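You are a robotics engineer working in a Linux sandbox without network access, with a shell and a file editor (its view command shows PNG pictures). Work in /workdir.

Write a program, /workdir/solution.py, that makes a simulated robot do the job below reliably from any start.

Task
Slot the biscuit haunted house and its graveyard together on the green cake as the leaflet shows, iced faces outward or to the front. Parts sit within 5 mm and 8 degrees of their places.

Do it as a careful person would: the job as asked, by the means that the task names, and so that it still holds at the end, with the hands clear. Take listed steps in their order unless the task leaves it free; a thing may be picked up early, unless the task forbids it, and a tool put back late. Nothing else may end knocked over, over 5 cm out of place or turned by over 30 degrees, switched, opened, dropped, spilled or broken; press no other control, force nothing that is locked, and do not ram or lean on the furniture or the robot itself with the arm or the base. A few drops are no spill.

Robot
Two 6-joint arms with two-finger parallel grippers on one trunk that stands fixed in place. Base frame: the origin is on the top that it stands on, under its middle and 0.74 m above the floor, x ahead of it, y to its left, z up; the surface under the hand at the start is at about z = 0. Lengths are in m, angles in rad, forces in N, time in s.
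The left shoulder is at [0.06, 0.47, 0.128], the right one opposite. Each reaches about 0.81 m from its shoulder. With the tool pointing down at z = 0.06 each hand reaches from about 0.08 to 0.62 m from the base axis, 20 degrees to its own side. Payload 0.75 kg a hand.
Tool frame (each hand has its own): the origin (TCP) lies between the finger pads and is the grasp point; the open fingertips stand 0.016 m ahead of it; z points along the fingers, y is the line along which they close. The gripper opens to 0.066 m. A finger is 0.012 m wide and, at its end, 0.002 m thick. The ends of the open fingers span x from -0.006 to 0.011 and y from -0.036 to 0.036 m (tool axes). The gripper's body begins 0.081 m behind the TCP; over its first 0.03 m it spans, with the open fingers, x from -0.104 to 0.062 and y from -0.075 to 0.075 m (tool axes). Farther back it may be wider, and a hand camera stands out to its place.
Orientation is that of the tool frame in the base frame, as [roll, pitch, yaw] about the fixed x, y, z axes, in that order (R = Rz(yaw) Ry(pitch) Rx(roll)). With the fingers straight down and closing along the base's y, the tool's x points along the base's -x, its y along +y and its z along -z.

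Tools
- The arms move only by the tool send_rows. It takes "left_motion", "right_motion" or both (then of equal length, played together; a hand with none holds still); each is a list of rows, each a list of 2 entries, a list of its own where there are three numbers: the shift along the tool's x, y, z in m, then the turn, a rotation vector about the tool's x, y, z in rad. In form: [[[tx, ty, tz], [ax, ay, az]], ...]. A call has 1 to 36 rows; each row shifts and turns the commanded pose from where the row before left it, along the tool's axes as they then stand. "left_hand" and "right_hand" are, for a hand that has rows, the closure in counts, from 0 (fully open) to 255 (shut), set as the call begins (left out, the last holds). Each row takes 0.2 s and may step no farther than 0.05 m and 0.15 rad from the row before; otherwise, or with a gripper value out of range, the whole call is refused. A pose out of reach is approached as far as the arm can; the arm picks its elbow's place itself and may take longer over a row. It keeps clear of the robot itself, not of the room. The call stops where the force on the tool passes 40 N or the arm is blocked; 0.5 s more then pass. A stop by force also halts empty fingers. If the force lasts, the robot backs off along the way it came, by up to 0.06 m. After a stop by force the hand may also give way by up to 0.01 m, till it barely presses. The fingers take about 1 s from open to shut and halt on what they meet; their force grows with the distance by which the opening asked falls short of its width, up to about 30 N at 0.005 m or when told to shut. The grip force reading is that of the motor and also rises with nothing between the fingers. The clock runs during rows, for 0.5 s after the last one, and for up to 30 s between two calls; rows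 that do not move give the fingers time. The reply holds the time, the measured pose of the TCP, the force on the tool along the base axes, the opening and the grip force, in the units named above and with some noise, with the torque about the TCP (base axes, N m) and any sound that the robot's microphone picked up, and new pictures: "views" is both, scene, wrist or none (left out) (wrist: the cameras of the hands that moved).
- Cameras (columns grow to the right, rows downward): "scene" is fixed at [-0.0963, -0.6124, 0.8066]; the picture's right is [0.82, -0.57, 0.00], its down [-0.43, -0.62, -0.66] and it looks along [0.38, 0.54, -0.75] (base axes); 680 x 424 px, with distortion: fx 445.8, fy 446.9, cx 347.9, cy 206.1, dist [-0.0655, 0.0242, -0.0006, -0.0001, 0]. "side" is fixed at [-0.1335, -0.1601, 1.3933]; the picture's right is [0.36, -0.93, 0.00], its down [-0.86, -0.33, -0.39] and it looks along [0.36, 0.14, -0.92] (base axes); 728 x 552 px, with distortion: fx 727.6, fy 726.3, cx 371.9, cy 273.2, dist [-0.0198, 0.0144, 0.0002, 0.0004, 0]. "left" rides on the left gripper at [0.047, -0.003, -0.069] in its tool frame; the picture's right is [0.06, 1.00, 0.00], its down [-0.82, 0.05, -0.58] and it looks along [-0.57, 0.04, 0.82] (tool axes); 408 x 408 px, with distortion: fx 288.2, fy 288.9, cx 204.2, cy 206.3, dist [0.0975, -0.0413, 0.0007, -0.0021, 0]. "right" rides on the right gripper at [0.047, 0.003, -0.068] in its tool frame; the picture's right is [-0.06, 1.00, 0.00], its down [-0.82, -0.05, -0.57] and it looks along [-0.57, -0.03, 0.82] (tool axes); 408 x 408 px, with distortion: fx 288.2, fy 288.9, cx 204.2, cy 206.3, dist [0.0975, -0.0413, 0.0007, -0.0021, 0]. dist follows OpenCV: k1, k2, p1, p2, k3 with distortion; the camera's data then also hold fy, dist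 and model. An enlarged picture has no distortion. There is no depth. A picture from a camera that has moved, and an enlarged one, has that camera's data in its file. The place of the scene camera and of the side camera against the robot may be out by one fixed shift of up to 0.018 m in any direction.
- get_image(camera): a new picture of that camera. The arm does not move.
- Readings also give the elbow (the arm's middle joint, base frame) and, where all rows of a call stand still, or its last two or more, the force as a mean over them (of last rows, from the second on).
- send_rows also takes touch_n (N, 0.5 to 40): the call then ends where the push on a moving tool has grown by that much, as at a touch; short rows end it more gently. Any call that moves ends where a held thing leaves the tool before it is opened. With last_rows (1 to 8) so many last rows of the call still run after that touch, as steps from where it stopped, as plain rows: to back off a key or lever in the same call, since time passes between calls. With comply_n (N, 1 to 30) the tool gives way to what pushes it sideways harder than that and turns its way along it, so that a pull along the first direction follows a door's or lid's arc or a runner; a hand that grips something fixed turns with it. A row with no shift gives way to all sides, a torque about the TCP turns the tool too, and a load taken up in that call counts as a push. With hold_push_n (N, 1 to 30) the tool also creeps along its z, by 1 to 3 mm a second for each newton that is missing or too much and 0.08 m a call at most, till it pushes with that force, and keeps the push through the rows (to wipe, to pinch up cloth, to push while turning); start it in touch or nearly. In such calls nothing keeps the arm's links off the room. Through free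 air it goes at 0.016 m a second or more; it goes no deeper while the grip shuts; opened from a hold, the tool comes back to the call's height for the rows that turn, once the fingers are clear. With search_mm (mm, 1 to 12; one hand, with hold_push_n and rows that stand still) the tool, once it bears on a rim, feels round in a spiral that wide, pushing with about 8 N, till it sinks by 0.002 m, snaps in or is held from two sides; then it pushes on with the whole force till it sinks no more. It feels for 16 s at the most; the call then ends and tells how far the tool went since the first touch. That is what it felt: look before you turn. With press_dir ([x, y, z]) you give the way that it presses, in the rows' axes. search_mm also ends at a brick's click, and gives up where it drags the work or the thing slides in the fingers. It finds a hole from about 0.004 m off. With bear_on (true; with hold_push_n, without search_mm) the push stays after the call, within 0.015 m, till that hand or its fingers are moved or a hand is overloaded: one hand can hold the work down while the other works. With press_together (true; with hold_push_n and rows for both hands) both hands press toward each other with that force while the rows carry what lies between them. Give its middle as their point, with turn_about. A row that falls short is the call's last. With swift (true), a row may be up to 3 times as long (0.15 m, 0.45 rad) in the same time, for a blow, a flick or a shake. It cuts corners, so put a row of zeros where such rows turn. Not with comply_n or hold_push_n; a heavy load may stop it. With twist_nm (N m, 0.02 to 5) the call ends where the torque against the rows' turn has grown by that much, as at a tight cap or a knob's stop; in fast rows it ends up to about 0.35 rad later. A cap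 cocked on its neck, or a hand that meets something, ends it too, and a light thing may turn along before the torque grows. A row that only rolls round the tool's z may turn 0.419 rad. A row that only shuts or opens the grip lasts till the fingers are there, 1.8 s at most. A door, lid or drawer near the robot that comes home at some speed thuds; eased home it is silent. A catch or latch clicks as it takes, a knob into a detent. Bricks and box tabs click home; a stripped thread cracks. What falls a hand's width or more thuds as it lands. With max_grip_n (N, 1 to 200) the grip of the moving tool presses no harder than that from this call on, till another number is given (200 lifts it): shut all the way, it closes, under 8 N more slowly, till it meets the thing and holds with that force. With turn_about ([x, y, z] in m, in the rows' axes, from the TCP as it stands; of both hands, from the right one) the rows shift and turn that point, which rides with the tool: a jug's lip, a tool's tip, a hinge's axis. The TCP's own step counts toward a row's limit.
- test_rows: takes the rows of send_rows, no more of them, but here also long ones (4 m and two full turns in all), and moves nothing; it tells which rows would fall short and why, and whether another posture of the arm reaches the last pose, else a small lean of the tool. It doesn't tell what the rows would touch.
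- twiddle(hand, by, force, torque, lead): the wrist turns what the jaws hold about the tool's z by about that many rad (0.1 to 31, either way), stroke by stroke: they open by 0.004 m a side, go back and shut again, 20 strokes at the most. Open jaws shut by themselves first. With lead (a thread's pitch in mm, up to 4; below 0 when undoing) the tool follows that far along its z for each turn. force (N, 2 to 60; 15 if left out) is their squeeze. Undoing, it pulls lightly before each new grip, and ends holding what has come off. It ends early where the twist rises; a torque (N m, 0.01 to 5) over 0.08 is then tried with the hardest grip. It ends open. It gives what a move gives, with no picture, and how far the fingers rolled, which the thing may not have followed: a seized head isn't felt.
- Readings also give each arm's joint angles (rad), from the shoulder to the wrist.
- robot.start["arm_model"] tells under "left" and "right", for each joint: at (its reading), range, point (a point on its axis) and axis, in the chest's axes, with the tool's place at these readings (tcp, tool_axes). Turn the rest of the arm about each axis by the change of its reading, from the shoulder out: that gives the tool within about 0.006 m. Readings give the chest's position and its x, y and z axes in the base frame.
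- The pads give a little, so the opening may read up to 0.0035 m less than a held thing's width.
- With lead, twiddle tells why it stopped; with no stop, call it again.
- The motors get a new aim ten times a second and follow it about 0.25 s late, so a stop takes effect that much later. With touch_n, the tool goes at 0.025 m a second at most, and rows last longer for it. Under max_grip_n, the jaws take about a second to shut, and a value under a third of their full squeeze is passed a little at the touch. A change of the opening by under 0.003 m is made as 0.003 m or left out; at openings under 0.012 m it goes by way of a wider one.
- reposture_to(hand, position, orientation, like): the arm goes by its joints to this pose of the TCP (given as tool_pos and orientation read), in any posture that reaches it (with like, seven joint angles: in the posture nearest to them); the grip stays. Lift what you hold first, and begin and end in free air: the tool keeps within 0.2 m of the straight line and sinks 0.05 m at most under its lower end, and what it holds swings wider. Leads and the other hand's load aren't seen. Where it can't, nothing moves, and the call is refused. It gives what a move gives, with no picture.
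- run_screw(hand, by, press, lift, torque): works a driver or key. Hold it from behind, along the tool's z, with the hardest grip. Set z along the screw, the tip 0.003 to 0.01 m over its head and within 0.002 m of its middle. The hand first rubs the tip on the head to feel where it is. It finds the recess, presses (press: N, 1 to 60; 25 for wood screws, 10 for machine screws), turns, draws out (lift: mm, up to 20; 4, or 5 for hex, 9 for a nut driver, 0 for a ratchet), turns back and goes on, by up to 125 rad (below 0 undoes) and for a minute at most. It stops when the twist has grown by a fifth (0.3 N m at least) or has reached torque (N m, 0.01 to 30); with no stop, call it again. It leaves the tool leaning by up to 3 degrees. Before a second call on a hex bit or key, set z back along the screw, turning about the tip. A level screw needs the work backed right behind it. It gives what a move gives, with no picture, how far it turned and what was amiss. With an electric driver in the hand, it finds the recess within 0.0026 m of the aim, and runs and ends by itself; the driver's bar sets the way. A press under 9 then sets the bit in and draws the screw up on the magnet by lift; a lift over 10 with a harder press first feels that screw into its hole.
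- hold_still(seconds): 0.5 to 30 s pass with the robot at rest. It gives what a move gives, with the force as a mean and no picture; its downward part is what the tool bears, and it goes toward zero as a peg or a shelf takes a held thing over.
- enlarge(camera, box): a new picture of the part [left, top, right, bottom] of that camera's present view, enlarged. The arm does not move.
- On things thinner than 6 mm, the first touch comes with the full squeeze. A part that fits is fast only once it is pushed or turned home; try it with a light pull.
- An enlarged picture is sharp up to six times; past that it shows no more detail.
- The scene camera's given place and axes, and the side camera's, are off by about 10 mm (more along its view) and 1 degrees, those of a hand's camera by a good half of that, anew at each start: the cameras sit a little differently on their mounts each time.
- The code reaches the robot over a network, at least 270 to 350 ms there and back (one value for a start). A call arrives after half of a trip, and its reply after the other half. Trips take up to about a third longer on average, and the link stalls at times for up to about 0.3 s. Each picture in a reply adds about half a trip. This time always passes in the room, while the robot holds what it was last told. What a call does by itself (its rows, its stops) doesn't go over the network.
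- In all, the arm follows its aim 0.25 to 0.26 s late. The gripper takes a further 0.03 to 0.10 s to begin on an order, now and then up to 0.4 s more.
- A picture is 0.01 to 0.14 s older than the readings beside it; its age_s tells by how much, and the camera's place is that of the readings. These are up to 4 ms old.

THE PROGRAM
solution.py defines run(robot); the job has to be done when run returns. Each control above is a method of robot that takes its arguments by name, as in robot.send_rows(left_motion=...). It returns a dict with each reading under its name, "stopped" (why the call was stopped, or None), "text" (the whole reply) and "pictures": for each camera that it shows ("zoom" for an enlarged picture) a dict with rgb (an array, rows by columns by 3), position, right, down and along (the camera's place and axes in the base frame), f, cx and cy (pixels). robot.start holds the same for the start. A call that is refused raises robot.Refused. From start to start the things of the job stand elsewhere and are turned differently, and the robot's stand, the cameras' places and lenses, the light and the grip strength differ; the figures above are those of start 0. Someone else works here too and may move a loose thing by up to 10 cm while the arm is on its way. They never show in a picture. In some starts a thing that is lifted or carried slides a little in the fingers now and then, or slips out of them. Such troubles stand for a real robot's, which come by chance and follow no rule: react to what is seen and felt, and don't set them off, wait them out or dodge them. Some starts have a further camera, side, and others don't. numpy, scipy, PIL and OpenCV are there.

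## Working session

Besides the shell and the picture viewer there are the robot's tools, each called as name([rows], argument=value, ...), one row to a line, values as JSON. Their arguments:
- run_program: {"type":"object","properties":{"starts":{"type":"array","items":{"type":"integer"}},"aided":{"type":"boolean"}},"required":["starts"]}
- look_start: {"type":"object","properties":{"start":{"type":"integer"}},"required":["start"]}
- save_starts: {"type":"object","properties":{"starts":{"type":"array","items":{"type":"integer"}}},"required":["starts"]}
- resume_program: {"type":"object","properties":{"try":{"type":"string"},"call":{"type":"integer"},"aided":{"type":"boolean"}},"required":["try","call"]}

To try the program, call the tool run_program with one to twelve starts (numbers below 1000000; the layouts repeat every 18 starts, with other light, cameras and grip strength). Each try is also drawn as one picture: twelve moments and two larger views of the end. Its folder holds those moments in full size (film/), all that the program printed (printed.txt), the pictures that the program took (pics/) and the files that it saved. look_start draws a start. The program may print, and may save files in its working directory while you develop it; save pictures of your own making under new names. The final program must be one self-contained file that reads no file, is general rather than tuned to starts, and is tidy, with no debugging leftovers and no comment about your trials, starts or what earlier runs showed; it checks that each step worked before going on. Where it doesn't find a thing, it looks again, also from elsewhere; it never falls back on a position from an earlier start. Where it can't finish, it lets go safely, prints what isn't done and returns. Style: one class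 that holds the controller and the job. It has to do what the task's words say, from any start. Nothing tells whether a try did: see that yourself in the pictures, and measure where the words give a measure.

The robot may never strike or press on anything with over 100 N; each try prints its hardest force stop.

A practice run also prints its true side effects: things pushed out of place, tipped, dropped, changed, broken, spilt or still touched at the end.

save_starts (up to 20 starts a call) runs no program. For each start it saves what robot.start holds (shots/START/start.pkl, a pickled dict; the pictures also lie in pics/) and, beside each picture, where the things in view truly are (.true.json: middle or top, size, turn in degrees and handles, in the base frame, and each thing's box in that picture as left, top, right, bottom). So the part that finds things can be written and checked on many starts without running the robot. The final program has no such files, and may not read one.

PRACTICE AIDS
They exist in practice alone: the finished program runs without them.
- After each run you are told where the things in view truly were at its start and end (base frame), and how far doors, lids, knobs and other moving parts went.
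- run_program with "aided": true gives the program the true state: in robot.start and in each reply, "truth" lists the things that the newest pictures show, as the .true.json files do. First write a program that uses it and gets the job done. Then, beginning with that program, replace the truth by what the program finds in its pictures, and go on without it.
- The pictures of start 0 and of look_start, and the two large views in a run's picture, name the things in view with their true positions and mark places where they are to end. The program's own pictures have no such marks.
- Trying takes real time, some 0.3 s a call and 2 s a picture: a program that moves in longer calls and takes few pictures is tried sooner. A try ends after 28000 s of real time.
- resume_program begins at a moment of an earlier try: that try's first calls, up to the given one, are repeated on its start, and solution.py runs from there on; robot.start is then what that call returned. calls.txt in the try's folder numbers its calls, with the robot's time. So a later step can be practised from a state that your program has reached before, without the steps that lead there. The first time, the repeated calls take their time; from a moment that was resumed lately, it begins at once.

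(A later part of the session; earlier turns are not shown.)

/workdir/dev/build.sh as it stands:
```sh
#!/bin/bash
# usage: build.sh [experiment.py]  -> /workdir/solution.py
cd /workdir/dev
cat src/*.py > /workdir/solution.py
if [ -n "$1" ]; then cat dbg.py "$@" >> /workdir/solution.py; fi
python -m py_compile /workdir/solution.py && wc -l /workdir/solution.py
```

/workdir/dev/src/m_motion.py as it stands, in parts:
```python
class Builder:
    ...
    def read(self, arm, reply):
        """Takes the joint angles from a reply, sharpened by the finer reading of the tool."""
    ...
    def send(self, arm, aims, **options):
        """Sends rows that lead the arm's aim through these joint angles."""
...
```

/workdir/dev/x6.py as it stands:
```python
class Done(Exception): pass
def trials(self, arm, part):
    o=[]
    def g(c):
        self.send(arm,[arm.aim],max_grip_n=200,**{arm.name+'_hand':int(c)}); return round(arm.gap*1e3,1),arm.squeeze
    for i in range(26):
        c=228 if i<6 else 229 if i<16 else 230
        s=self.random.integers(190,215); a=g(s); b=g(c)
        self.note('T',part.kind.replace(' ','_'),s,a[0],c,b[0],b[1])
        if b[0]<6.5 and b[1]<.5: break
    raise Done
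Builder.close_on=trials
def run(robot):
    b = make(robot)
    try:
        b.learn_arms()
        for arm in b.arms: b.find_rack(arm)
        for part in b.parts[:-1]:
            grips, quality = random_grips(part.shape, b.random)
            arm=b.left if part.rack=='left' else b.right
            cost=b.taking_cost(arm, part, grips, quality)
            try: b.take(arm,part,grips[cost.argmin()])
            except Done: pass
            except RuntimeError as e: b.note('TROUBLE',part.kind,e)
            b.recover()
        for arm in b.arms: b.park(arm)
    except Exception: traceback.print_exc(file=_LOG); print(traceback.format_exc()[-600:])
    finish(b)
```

```bash
cd /workdir/runs; for r in 034_start0 034_start5; do grep -E "TROUBLE|TEXT|stop" $r/log.txt | cut -c1-200; awk '$2=="T"{ if($3!=p||$6<c){printf "\n%s:", $3}; p=$3; c=$6; if($7<6.9) printf " %d:%s>%s/%s",$6-200,$5,$7,$8; else printf " ."}' $r/log.txt; echo; done
```

```text
house_front: 28:17.2>6.6/0.7 . . . . . . 29:10.9>6.6/0.8 . . . 29:16.4>6.6/0.1 . 29:14.4>6.6/0.2 . 29:14.0>6.6/0.1 . 30:12.9>5.9/0.0
split_tree: . . 28:10.5>6.6/1.0 . 28:14.0>6.6/1.0 . . . . . 29:13.3>6.6/1.2 29:10.5>6.6/0.9 . . 29:16.0>6.2/1.7 . 30:14.8>6.2/1.8 30:15.2>6.6/0.0 30:12.9>5.9/0.0
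pointed_tree: . . . . . 28:14.0>6.2/1.3 . 29:10.9>6.2/0.6 . . . 29:16.8>6.2/1.1 . 29:14.8>6.2/1.3 . 29:12.1>6.2/1.2 . 30:16.0>6.2/1.5 . 30:16.8>6.2/1.7 . 30:14.8>6.2/1.8 . 30:12.1>6.2/1.7 . 30:16.8>6.2/1.6
side_wall: . . . . . . 29:14.0>6.2/1.6 . 29:16.0>6.2/1.2 . 29:16.0>6.2/1.2 . 29:12.9>6.2/1.4 . 29:10.9>6.2/1.6 29:15.2>6.6/0.6 30:10.9>6.2/1.7 30:14.4>6.6/0.5 30:11.7>6.2/1.8 30:11.3>6.6/0.7 30:10.9>6.6/1.2 . . 30:11.3>6.6/0.0 . 30:14.0>5.9/0.0
side_wall: . . . 28:10.9>6.6/1.2 . . 29:12.1>6.6/1.8 . . 29:15.2>6.6/0.0 . . 29:14.4>6.6/0.0 . . 29:14.0>6.2/0.0
gravestone: 28:14.0>6.6/0.7 . . . . . . . 29:11.3>6.2/0.1
gravestone: . 28:12.9>6.2/1.1 . . . . . 29:14.0>6.2/1.2 . 29:14.0>6.2/1.5 . 29:14.8>6.2/1.4 . . 29:14.0>6.2/0.8 . 30:12.1>6.2/1.4 . 30:14.0>6.2/1.4 . 30:12.1>6.2/1.4 30:11.3>6.6/0.7 30:12.9>6.2/1.4 30:15.2>6.6/1.4 30:13.7>6.2/1.9 30:11.3>6.6/1.4
gravestone: . . . . . . . 29:12.1>6.2/1.2 . 29:16.8>6.2/1.7 . 29:12.1>6.2/1.8 . . 29:15.2>6.6/0.7 . . . 30:16.8>6.2/0.8 . 30:12.1>6.2/1.6 . 30:10.9>6.2/1.9 . 30:16.8>6.2/1.1 .
ghost: . 28:15.6>5.9/0.0
plain_gable: 28:15.2>6.6/1.0 . . . . . 29:16.0>6.6/1.4 . 29:15.2>6.6/0.9 . . 29:12.1>6.6/1.3 . 29:13.3>6.6/1.7 . 29:15.2>6.6/1.0 . 30:14.4>6.2/0.1
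roof: . 28:10.5>6.6/0.8 . . 28:15.2>6.6/1.8 . 29:12.1>6.6/1.2 . 29:14.0>6.6/1.5 . 29:17.2>6.6/0.5 . 29:12.1>6.6/1.0 . 29:12.1>6.6/0.6 . . . 30:14.0>5.9/0.1
roof: . . . . . . 29:10.5>6.6/0.5 . . . . . 29:16.4>6.6/1.2 . . 29:10.9>6.6/1.5 30:12.5>6.6/0.1 30:16.8>5.5/0.0
bat: . . . . . . 29:14.0>6.2/1.4 29:10.5>6.6/0.8 . 29:15.6>6.6/0.0 . . 29:14.0>5.9/0.0
fence: . . . . 28:10.1>6.2/1.1 . 29:16.0>6.2/1.3 . . 29:15.2>6.6/0.5 . . . . 29:11.3>6.6/1.3 . . 30:11.3>6.6/0.6 . 30:11.3>6.6/0.7 . 30:13.3>6.6/0.2 30:16.0>6.2/2.1 30:13.3>6.6/0.4 . 30:11.3>6.6/0.1
fence: . 28:13.3>6.6/1.5 . 28:13.3>6.6/0.6 . 28:11.3>6.6/0.7 . . 29:14.4>6.6/0.7 . . 29:16.0>6.6/2.2 . . 29:11.3>6.6/0.6 . . 30:14.0>6.6/0.0 . 30:14.8>5.9/0.1

house_front: . . . 28:15.1>6.8/0.6 . 28:11.5>6.8/0.8 29:13.0>6.8/1.5 . 29:15.5>6.8/0.1 29:13.0>6.1/0.3
split_tree: 28:13.0>6.5/1.1 . 28:14.0>6.8/0.7 . 28:15.1>6.8/1.4 . . 29:14.8>6.8/0.0 . . 29:11.2>6.1/0.0
pointed_tree: 28:16.2>6.8/0.7 . . . 28:11.2>6.8/0.8 . . 29:12.2>6.8/0.6 29:13.0>6.5/0.8 29:13.7>6.8/0.1 29:15.1>6.8/1.9 . 29:16.2>6.8/0.7 29:11.9>6.5/0.8 29:15.5>6.8/0.3 29:11.2>6.5/1.1 . 30:12.2>6.8/1.1 30:16.9>6.5/0.8 30:14.4>6.5/0.1 30:14.4>6.5/0.0 . 30:14.4>6.5/0.0 . 30:12.2>6.8/0.0 30:10.8>5.8/0.3
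side_wall: . . 28:14.0>6.5/0.9 . 28:11.2>6.8/1.2 . . 29:14.4>6.8/0.2 29:16.9>6.5/1.3 29:14.4>6.8/0.0 29:13.0>6.5/0.4 29:14.4>6.8/0.0 29:11.2>6.5/1.4 . 29:11.2>6.8/0.8 29:11.9>6.5/1.4 30:12.2>5.8/0.1
side_wall: . 28:12.2>6.8/0.2 . . . . 29:10.4>6.8/0.9 29:10.8>6.5/0.4 29:15.5>6.8/0.1 29:11.9>6.5/1.4 29:13.7>6.8/0.3 29:16.9>6.5/0.9 . 29:14.0>6.8/0.9 . 29:11.5>6.8/0.1 30:15.8>6.5/0.6 . 30:12.2>6.8/0.5 30:14.0>6.5/1.2 30:14.4>6.5/0.0 . 30:13.0>6.1/0.0
gravestone: 28:13.3>6.8/0.7 . . 28:13.3>6.8/0.5 . . . . 29:15.5>6.8/0.3 29:15.8>6.5/1.1 29:12.6>6.8/0.1 29:11.9>6.5/1.5 . 29:11.2>6.8/0.8 29:10.8>6.8/1.2 29:16.9>6.5/0.6 30:10.4>6.1/0.0
gravestone: 28:11.2>6.8/1.0 . 28:10.8>6.8/0.9 . . . 29:14.0>6.5/1.0 . 29:13.3>6.8/0.0 . 29:12.2>6.8/0.5 29:13.0>6.5/0.7 . 29:15.1>6.5/0.6 . 29:12.2>6.8/0.4 30:10.8>6.1/0.0
gravestone: 28:16.2>6.5/1.2 . 28:11.2>6.8/1.6 . . 28:15.1>6.8/1.0 . . 29:13.3>6.8/1.0 . 29:12.6>6.8/0.2 29:15.1>6.5/0.7 . 29:16.2>6.8/1.3 . 29:14.4>6.8/0.8 30:15.1>6.5/1.1 30:10.4>6.8/0.2 30:15.8>6.5/1.8 30:16.6>6.8/0.1 . 30:13.3>6.5/0.1 . 30:16.2>6.5/0.1 . 30:16.2>6.5/0.1
ghost: 28:11.2>6.8/1.1 . . 28:11.2>6.8/0.4 . . 29:10.1>6.8/0.9 . 29:14.4>6.8/1.1 . . 29:12.2>6.8/1.1 29:15.1>6.5/1.4 . 29:14.0>6.5/1.0 . 30:16.2>6.8/0.5 30:10.8>6.8/0.1 . 30:16.6>6.8/0.0 30:15.8>6.1/0.4
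plain_gable: . . 28:15.1>6.8/0.8 . . . 29:16.2>6.8/0.7 . 29:15.5>6.8/0.5 29:13.0>6.5/2.0 . 29:12.2>6.8/0.9 . . 29:13.0>6.8/0.7 . 30:16.6>6.8/0.1 30:14.8>5.8/0.4
roof: . . 28:11.2>6.8/0.4 . . . 29:12.2>6.8/0.5 29:15.8>6.5/1.8 . 29:11.2>6.8/0.6 . 29:13.3>6.8/0.7 29:11.9>6.5/0.9 . 29:12.2>6.8/1.3 . 30:16.6>6.8/0.1 . 30:14.4>6.5/0.0 30:10.4>6.5/0.3 30:14.4>6.8/0.1 . 30:15.1>6.5/0.1 . 30:13.3>6.5/0.1 .
roof: . 28:16.2>6.8/1.3 . 28:10.4>6.8/0.8 . . . . 29:11.2>6.8/1.1 . 29:16.6>6.5/0.1 29:14.4>6.8/0.1 29:15.8>6.1/0.2
bat: 28:16.2>6.8/1.1 . . 28:11.5>6.8/0.1 28:13.0>6.8/1.9 . . 29:15.1>6.8/1.2 29:14.0>6.8/2.4 29:11.9>6.8/2.3 29:14.0>6.5/0.6 . 29:12.2>6.8/0.7 . . . 30:13.0>6.8/1.2 . 30:12.2>6.5/0.0 30:17.3>6.5/0.1 . 30:12.2>6.1/0.1
fence: 28:13.3>6.8/1.5 . . 28:12.2>6.8/0.8 . . 29:11.2>6.5/0.5 . 29:13.3>6.8/0.5 . 29:15.5>6.8/0.0 . 29:15.1>6.5/0.1 29:10.4>6.8/0.0 29:11.2>6.1/0.0
fence: 28:16.9>6.5/1.4 . 28:11.2>6.8/0.3 . . . 29:12.2>6.8/1.0 29:14.8>6.8/1.9 29:10.8>6.8/0.0 29:15.8>6.8/1.2 29:14.8>6.8/1.8 29:11.9>6.5/1.2 29:13.3>6.8/0.4 29:11.9>6.5/1.4 . 29:12.2>6.8/0.4 30:14.8>6.8/1.8 . 30:15.5>6.5/0.0 30:16.6>6.8/0.1 30:15.8>5.8/0.1
```

```bash
cd /workdir/runs; python - <<'EOF'
import collections
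for r in ('034_start0','034_start5'):
    rows=[l.split() for l in open(r+'/log.txt') if ' T ' in l]
    for side,sel in (('L',lambda k:k not in('plain_gable','roof','bat','fence')),('R',lambda k:k in('plain_gable','roof','bat','fence'))):
      if (r,side) not in (('034_start0','L'),('034_start5','L')): continue
      for c in ('228','229','230'):
        d=collections.defaultdict(list)
        for x in rows:
            if sel(x[2]) and x[5]==c: d[float(x[4])].append(x[6]+('*' if float(x[7])>.45 else ''))
        print(r,side,c,' | '.join(f"{k}: {' '.join(v)}" for k,v in sorted(d.items())))
    d=collections.defaultdict(list)
    for x in rows:
        if x[2] not in('plain_gable','roof','bat','fence'): d[int(x[3])].append(x[4])
    print(' | '.join(f"{66*(1-k/255):.1f}: {' '.join(sorted(set(v)))}" for k,v in sorted(d.items())))
EOF
```

```text
034_start0 L 228 10.5: 6.6* 7.4 | 10.9: 7.4 6.6* | 11.7: 7.4 7.0 | 12.1: 8.2 7.8 | 12.5: 7.0* 7.0* 7.4 7.0* 7.0 | 12.9: 7.8 7.8 6.2* 7.8 7.8 | 13.3: 7.0 7.0* | 13.7: 7.4 7.4 | 14.0: 6.6* 6.2* 7.8 6.6* | 14.4: 7.0* 7.0 7.0* | 14.8: 8.2 7.8 7.4 7.4 | 15.6: 7.4 5.9 | 16.0: 7.8 7.8 7.8 8.2 7.8 7.8 | 16.4: 7.0 7.0* | 16.8: 7.8 7.8 7.4 7.4 7.4 7.8 | 17.2: 6.6*
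034_start0 L 229 10.5: 6.6* 7.0 | 10.9: 6.6* 6.2* 7.4 6.2* 7.0 7.0* 7.0 | 11.3: 7.0* 7.0 6.2 7.0 7.0* | 11.7: 7.4 7.4 | 12.1: 7.8 6.2* 6.6* 6.2* 6.2* | 12.5: 7.0 7.0 7.0* 7.0 7.0 7.0* 7.0* 7.8 7.0 7.0* | 12.9: 6.2* 7.4 7.4 | 13.3: 7.0* 6.6* 7.0* | 13.7: 7.8 7.4 7.0 7.4 7.8 | 14.0: 6.6 6.2* 6.2 6.2* 6.2* 6.2* | 14.4: 6.6 7.0 7.0* 6.6 7.0 7.0* 7.0* | 14.8: 6.2* 7.4 6.2* | 15.2: 7.0 7.0* 6.6* 6.6 6.6* | 15.6: 7.4 | 16.0: 7.4 6.2* 6.2* 6.2* 7.8 | 16.4: 6.6 7.0* | 16.8: 6.2* 6.2*
034_start0 L 230 10.1: 7.0* | 10.9: 6.2* 6.6* 6.2* | 11.3: 7.0 7.0 6.6* 6.6 7.0 6.6* 6.6* | 11.7: 6.2* | 12.1: 6.2* 6.2* 6.2* 6.2* | 12.9: 5.9 5.9 6.2* | 13.3: 7.0* 7.0* | 13.7: 6.2* 7.4 | 14.0: 5.9 6.2* | 14.4: 7.0* 7.0* 7.0 6.6* 7.0 7.0 7.0 7.0* | 14.8: 6.2* 6.2* | 15.2: 6.6 6.6* | 15.6: 7.4 | 16.0: 6.2* | 16.4: 7.0* | 16.8: 6.2* 6.2* 6.2* 6.2* | 17.2: 7.0*
16.8: 16.8 17.2 | 16.6: 16.4 16.8 | 16.3: 16.0 16.4 16.8 | 16.0: 15.6 16.0 16.4 | 15.8: 15.2 16.0 | 15.5: 15.2 15.6 16.0 | 15.3: 14.8 15.2 15.6 | 15.0: 14.4 14.8 15.2 | 14.8: 14.4 14.8 | 14.5: 14.4 14.8 | 14.2: 14.0 14.4 | 14.0: 13.7 14.0 14.4 | 13.7: 13.3 13.7 14.0 | 13.5: 13.3 13.7 14.0 | 13.2: 12.9 13.3 13.7 | 12.9: 12.9 13.3 | 12.7: 12.5 12.9 13.3 | 12.4: 12.1 12.5 12.9 | 12.2: 11.7 12.1 12.5 | 11.9: 11.7 12.1 12.5 | 11.6: 11.3 11.7 12.1 | 11.4: 10.9 11.3 11.7 | 11.1: 10.9 11.3 | 10.9: 10.5 10.9 11.3 | 10.6: 10.1 10.5 10.9
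034_start5 L 228 10.8: 7.2* 7.2 6.8* | 11.2: 6.8* 6.8* 6.8* 6.8* 6.8* 6.8 | 11.5: 7.6* 7.6 6.8* 7.2 7.6 | 11.9: 7.6 | 12.2: 6.8 | 12.6: 7.2 7.2 7.6 | 13.0: 6.5* 7.9 7.9 | 13.3: 6.8* 6.8* | 13.7: 7.2 7.6 7.6 7.2 | 14.0: 6.8* 7.9 6.5* 7.9 7.9 7.9 7.6 | 14.8: 7.6 7.6 7.6 | 15.1: 6.8* 6.8* 7.9 6.8* | 15.5: 7.2 7.2 | 15.8: 7.6 7.6 7.9 | 16.2: 6.8* 6.5* | 16.6: 7.2 7.6 7.2* 7.2 | 16.9: 7.6
034_start5 L 229 10.1: 6.8* | 10.4: 7.6 6.8* | 10.8: 7.6 6.5 6.8* | 11.2: 6.1 6.5* 6.5* 6.8* 6.8* | 11.5: 7.6 6.8 7.2 7.2 | 11.9: 6.5* 6.5* 6.5* 6.5* | 12.2: 6.8* 6.8* 6.8 6.8* | 12.6: 7.2 7.2 7.6 6.8 7.2 6.8 7.2 | 13.0: 6.8* 6.1 6.5* 6.5 6.5* | 13.3: 6.8 6.8* | 13.7: 7.2 6.8 6.8 7.2 7.2 7.2 | 14.0: 6.8* 6.5* 6.5* | 14.4: 6.8 6.8 6.8 6.8* 6.8* | 14.8: 6.8 7.6 7.6 7.6 | 15.1: 6.8* 6.5* 6.5* 6.5* | 15.5: 6.8 6.8 6.8 6.8 7.2 | 15.8: 7.6 6.5* 7.6 7.6 7.6 7.6 | 16.2: 6.8* 6.8* | 16.6: 7.2 7.2 | 16.9: 7.6 6.5* 6.5* 6.5* 7.6
034_start5 L 230 10.4: 7.6 6.1 6.8 | 10.8: 5.8 6.1 6.8 | 11.5: 7.6 | 12.2: 6.8* 6.8 5.8 6.8* | 12.6: 7.2 | 13.0: 6.1 | 13.3: 6.5 | 14.0: 6.5* | 14.4: 6.5 6.5 6.5 6.5 | 14.8: 7.2 7.2 7.2 7.2 | 15.1: 6.5* | 15.5: 7.2 | 15.8: 6.5* 6.5* 6.1 | 16.2: 6.5 6.5 6.8* | 16.6: 7.2 6.8 6.8 | 16.9: 6.5*
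16.8: 16.6 16.9 | 16.6: 16.2 16.6 16.9 | 16.3: 15.8 16.2 16.6 16.9 | 16.0: 15.5 15.8 16.2 16.6 | 15.8: 15.5 15.8 | 15.5: 15.1 15.5 15.8 | 15.3: 14.8 15.1 15.5 | 15.0: 14.8 15.1 15.5 | 14.8: 14.8 15.1 | 14.5: 14.0 14.4 | 14.2: 13.7 14.0 14.4 14.8 | 14.0: 13.7 14.0 14.4 | 13.7: 13.3 13.7 14.0 | 13.5: 13.0 13.3 13.7 14.0 | 13.2: 12.6 13.0 13.3 13.7 | 12.9: 12.6 13.0 | 12.7: 12.2 12.6 13.0 | 12.4: 11.9 12.2 12.6 13.0 | 12.2: 11.5 12.2 12.6 | 11.9: 11.5 11.9 12.2 | 11.6: 11.2 11.5 11.9 | 11.4: 11.2 11.5 | 11.1: 10.8 11.2 11.5 | 10.9: 10.4 10.8 | 10.6: 10.1 10.4 10.8 11.2
```

```bash
cd /workdir/dev; python - <<'EOF'
s=open('x6.py').read()
a=s.index('def trials'); b=s.index('Builder.close_on')
s=s[:a]+'''def trials(self, arm, part):
    lim={0:4,5:2.5,9:6}[{242:0,146:5,190:9}[round(self.robot.start['left_tool_pos'][1]*1e3)]]
    def g(c,f,n=1):
        k={arm.name+'_hand':int(c)} if c else {}
        self.send(arm,[arm.aim]*n,max_grip_n=f,**k); return round(arm.gap*1e3,1),arm.squeeze
    for i in range(18):
        c=226 if i<3 else 227 if i<9 else 228 if i<14 else 229
        s=self.random.integers(194,214); a=g(s,200) if i else (round(arm.gap*1e3,1),); b=g(c,lim)
        d=g(0,200,4) if b[0]<7.1 else (0,0)
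        self.note('T',part.kind.replace(' ','_'),s,a[0],c,b[0],b[1],d[0],d[1])
        if b[0]<6.1 and b[1]<.5: break
    raise Done
'''+s[b:]
s=s.replace("b.parts[:-1]","b.parts[:6]+b.parts[9:13]")
open('x7.py','w').write(s)
EOF
./build.sh x7.py
```

```text
1581 /workdir/solution.py
```

run_program(starts=[0,5,9])

```text
start 0: the program ran to its end; ended at 968 s after 534 calls; force stops 0; side effects: none; picture: runs/035_start0/film.png
truly, at the start (base frame, m): gingerbread house front middle [0.432, 0.345, 0.078], turned -91.0 degrees; gingerbread side wall middle [0.283, 0.41, 0.047], turned -91.0 degrees; gingerbread side wall middle [0.281, 0.286, 0.047], turned -91.0 degrees; split tree biscuit middle [0.358, 0.406, 0.057], turned -91.0 degrees; pointed tree biscuit middle [0.356, 0.286, 0.055], turned -91.0 degrees; ghost biscuit middle [0.211, 0.257, 0.041], turned -91.0 degrees; gravestone biscuit middle [0.214, 0.445, 0.035], turned -91.0 degrees; gravestone biscuit middle [0.213, 0.383, 0.035], turned -91.0 degrees; gravestone biscuit middle [0.212, 0.321, 0.035], turned -91.0 degrees; plain gingerbread gable middle [0.45, -0.32, 0.078], turned -90.0 degrees; bat biscuit middle [0.285, -0.32, 0.041], turned -90.0 degrees; roof biscuit middle [0.34, -0.32, 0.053], turned -90.0 degrees; roof biscuit middle [0.395, -0.32, 0.053], turned -90.0 degrees; sugar pumpkin middle [0.304, -0.503, 0.023], turned -19.0 degrees; fence biscuit middle [0.23, -0.235, 0.032], turned -90.0 degrees; fence biscuit middle [0.23, -0.328, 0.032], turned -90.0 degrees
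truly, at the end (base frame, m): gingerbread house front middle [0.432, 0.345, 0.078], turned -90.0 degrees; gingerbread side wall middle [0.283, 0.41, 0.047], turned -92.0 degrees; gingerbread side wall middle [0.282, 0.286, 0.047], turned -91.0 degrees; split tree biscuit middle [0.359, 0.406, 0.057], turned -91.0 degrees; pointed tree biscuit middle [0.356, 0.286, 0.055], turned -91.0 degrees; ghost biscuit middle [0.211, 0.257, 0.041], turned -91.0 degrees; gravestone biscuit middle [0.214, 0.445, 0.035], turned -92.0 degrees; gravestone biscuit middle [0.213, 0.383, 0.035], turned -91.0 degrees; gravestone biscuit middle [0.212, 0.321, 0.035], turned -91.0 degrees; plain gingerbread gable middle [0.45, -0.32, 0.078], turned -89.0 degrees; bat biscuit middle [0.285, -0.32, 0.041], turned -90.0 degrees; roof biscuit middle [0.341, -0.32, 0.053], turned -90.0 degrees; roof biscuit middle [0.395, -0.32, 0.053], turned -90.0 degrees; sugar pumpkin middle [0.304, -0.503, 0.023], turned -19.0 degrees; fence biscuit middle [0.23, -0.235, 0.032], turned -90.0 degrees; fence biscuit middle [0.23, -0.328, 0.032], turned -90.0 degrees
calls 534 pics 26 robot s 764 all s 775 cpu 13

start 5: the program ran to its end; ended at 990 s after 547 calls; force stops 0; side effects: none; picture: runs/035_start5/film.png
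truly, at the start (base frame, m): gingerbread house front middle [0.469, 0.375, 0.078], turned -86.0 degrees; gingerbread side wall middle [0.315, 0.426, 0.047], turned -86.0 degrees; gingerbread side wall middle [0.324, 0.303, 0.047], turned -86.0 degrees; split tree biscuit middle [0.39, 0.43, 0.057], turned -86.0 degrees; pointed tree biscuit middle [0.399, 0.31, 0.055], turned -86.0 degrees; ghost biscuit middle [0.257, 0.268, 0.041], turned -86.0 degrees; gravestone biscuit middle [0.243, 0.455, 0.035], turned -86.0 degrees; gravestone biscuit middle [0.247, 0.393, 0.035], turned -86.0 degrees; gravestone biscuit middle [0.252, 0.332, 0.035], turned -86.0 degrees; plain gingerbread gable middle [0.431, -0.323, 0.078], turned -87.0 degrees; bat biscuit middle [0.266, -0.332, 0.041], turned -87.0 degrees; roof biscuit middle [0.321, -0.329, 0.053], turned -87.0 degrees; roof biscuit middle [0.376, -0.326, 0.053], turned -87.0 degrees; sugar pumpkin middle [0.562, -0.306, 0.023], turned 15.0 degrees; fence biscuit middle [0.206, -0.25, 0.032], turned -87.0 degrees; fence biscuit middle [0.211, -0.343, 0.032], turned -87.0 degrees
truly, at the end (base frame, m): gingerbread house front middle [0.469, 0.376, 0.078], turned -85.0 degrees; gingerbread side wall middle [0.315, 0.426, 0.047], turned -86.0 degrees; gingerbread side wall middle [0.324, 0.303, 0.047], turned -85.0 degrees; split tree biscuit middle [0.39, 0.43, 0.057], turned -85.0 degrees; pointed tree biscuit middle [0.399, 0.31, 0.055], turned -85.0 degrees; ghost biscuit middle [0.256, 0.268, 0.041], turned -86.0 degrees; gravestone biscuit middle [0.243, 0.455, 0.035], turned -86.0 degrees; gravestone biscuit middle [0.247, 0.393, 0.035], turned -86.0 degrees; gravestone biscuit middle [0.252, 0.332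, 0.035], turned -86.0 degrees; plain gingerbread gable middle [0.43, -0.323, 0.078], turned -87.0 degrees; bat biscuit middle [0.266, -0.332, 0.041], turned -87.0 degrees; roof biscuit middle [0.32, -0.329, 0.053], turned -87.0 degrees; roof biscuit middle [0.375, -0.326, 0.053], turned -87.0 degrees; sugar pumpkin middle [0.562, -0.306, 0.023], turned 15.0 degrees; fence biscuit middle [0.206, -0.25, 0.032], turned -87.0 degrees; fence biscuit middle [0.211, -0.343, 0.032], turned -87.0 degrees
calls 547 pics 26 robot s 786 all s 798 cpu 13

start 9: the program ran to its end; ended at 971 s after 540 calls; force stops 0; side effects: none; picture: runs/035_start9/film.png
truly, at the start (base frame, m): gingerbread house front middle [0.449, 0.362, 0.078], turned -92.0 degrees; gingerbread side wall middle [0.3, 0.428, 0.047], turned -92.0 degrees; gingerbread side wall middle [0.297, 0.305, 0.047], turned -92.0 degrees; split tree biscuit middle [0.375, 0.424, 0.057], turned -92.0 degrees; pointed tree biscuit middle [0.372, 0.304, 0.055], turned -92.0 degrees; ghost biscuit middle [0.226, 0.276, 0.041], turned -92.0 degrees; gravestone biscuit middle [0.231, 0.464, 0.035], turned -92.0 degrees; gravestone biscuit middle [0.23, 0.402, 0.035], turned -92.0 degrees; gravestone biscuit middle [0.228, 0.34, 0.035], turned -92.0 degrees; plain gingerbread gable middle [0.402, -0.39, 0.078], turned -112.0 degrees; bat biscuit middle [0.249, -0.328, 0.041], turned -112.0 degrees; roof biscuit middle [0.3, -0.349, 0.053], turned -112.0 degrees; roof biscuit middle [0.351, -0.37, 0.053], turned -112.0 degrees; sugar pumpkin middle [0.164, -0.022, 0.023], turned -71.0 degrees; fence biscuit middle [0.23, -0.229, 0.032], turned -112.0 degrees; fence biscuit middle [0.195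, -0.315, 0.032], turned -112.0 degrees
truly, at the end (base frame, m): gingerbread house front middle [0.448, 0.363, 0.078], turned -92.0 degrees; gingerbread side wall middle [0.301, 0.428, 0.047], turned -92.0 degrees; gingerbread side wall middle [0.297, 0.305, 0.047], turned -92.0 degrees; split tree biscuit middle [0.376, 0.424, 0.057], turned -92.0 degrees; pointed tree biscuit middle [0.372, 0.304, 0.055], turned -92.0 degrees; ghost biscuit middle [0.226, 0.277, 0.041], turned -92.0 degrees; gravestone biscuit middle [0.232, 0.464, 0.035], turned -92.0 degrees; gravestone biscuit middle [0.23, 0.402, 0.035], turned -92.0 degrees; gravestone biscuit middle [0.228, 0.34, 0.035], turned -92.0 degrees; plain gingerbread gable middle [0.399, -0.39, 0.078], turned -112.0 degrees; bat biscuit middle [0.246, -0.328, 0.041], turned -113.0 degrees; roof biscuit middle [0.297, -0.348, 0.053], turned -113.0 degrees; roof biscuit middle [0.345, -0.369, 0.053], turned -112.0 degrees; sugar pumpkin middle [0.164, -0.022, 0.023], turned -71.0 degrees; fence biscuit middle [0.228, -0.228, 0.032], turned -112.0 degrees; fence biscuit middle [0.193, -0.314, 0.032], turned -112.0 degrees
calls 540 pics 26 robot s 771 all s 783 cpu 13
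```

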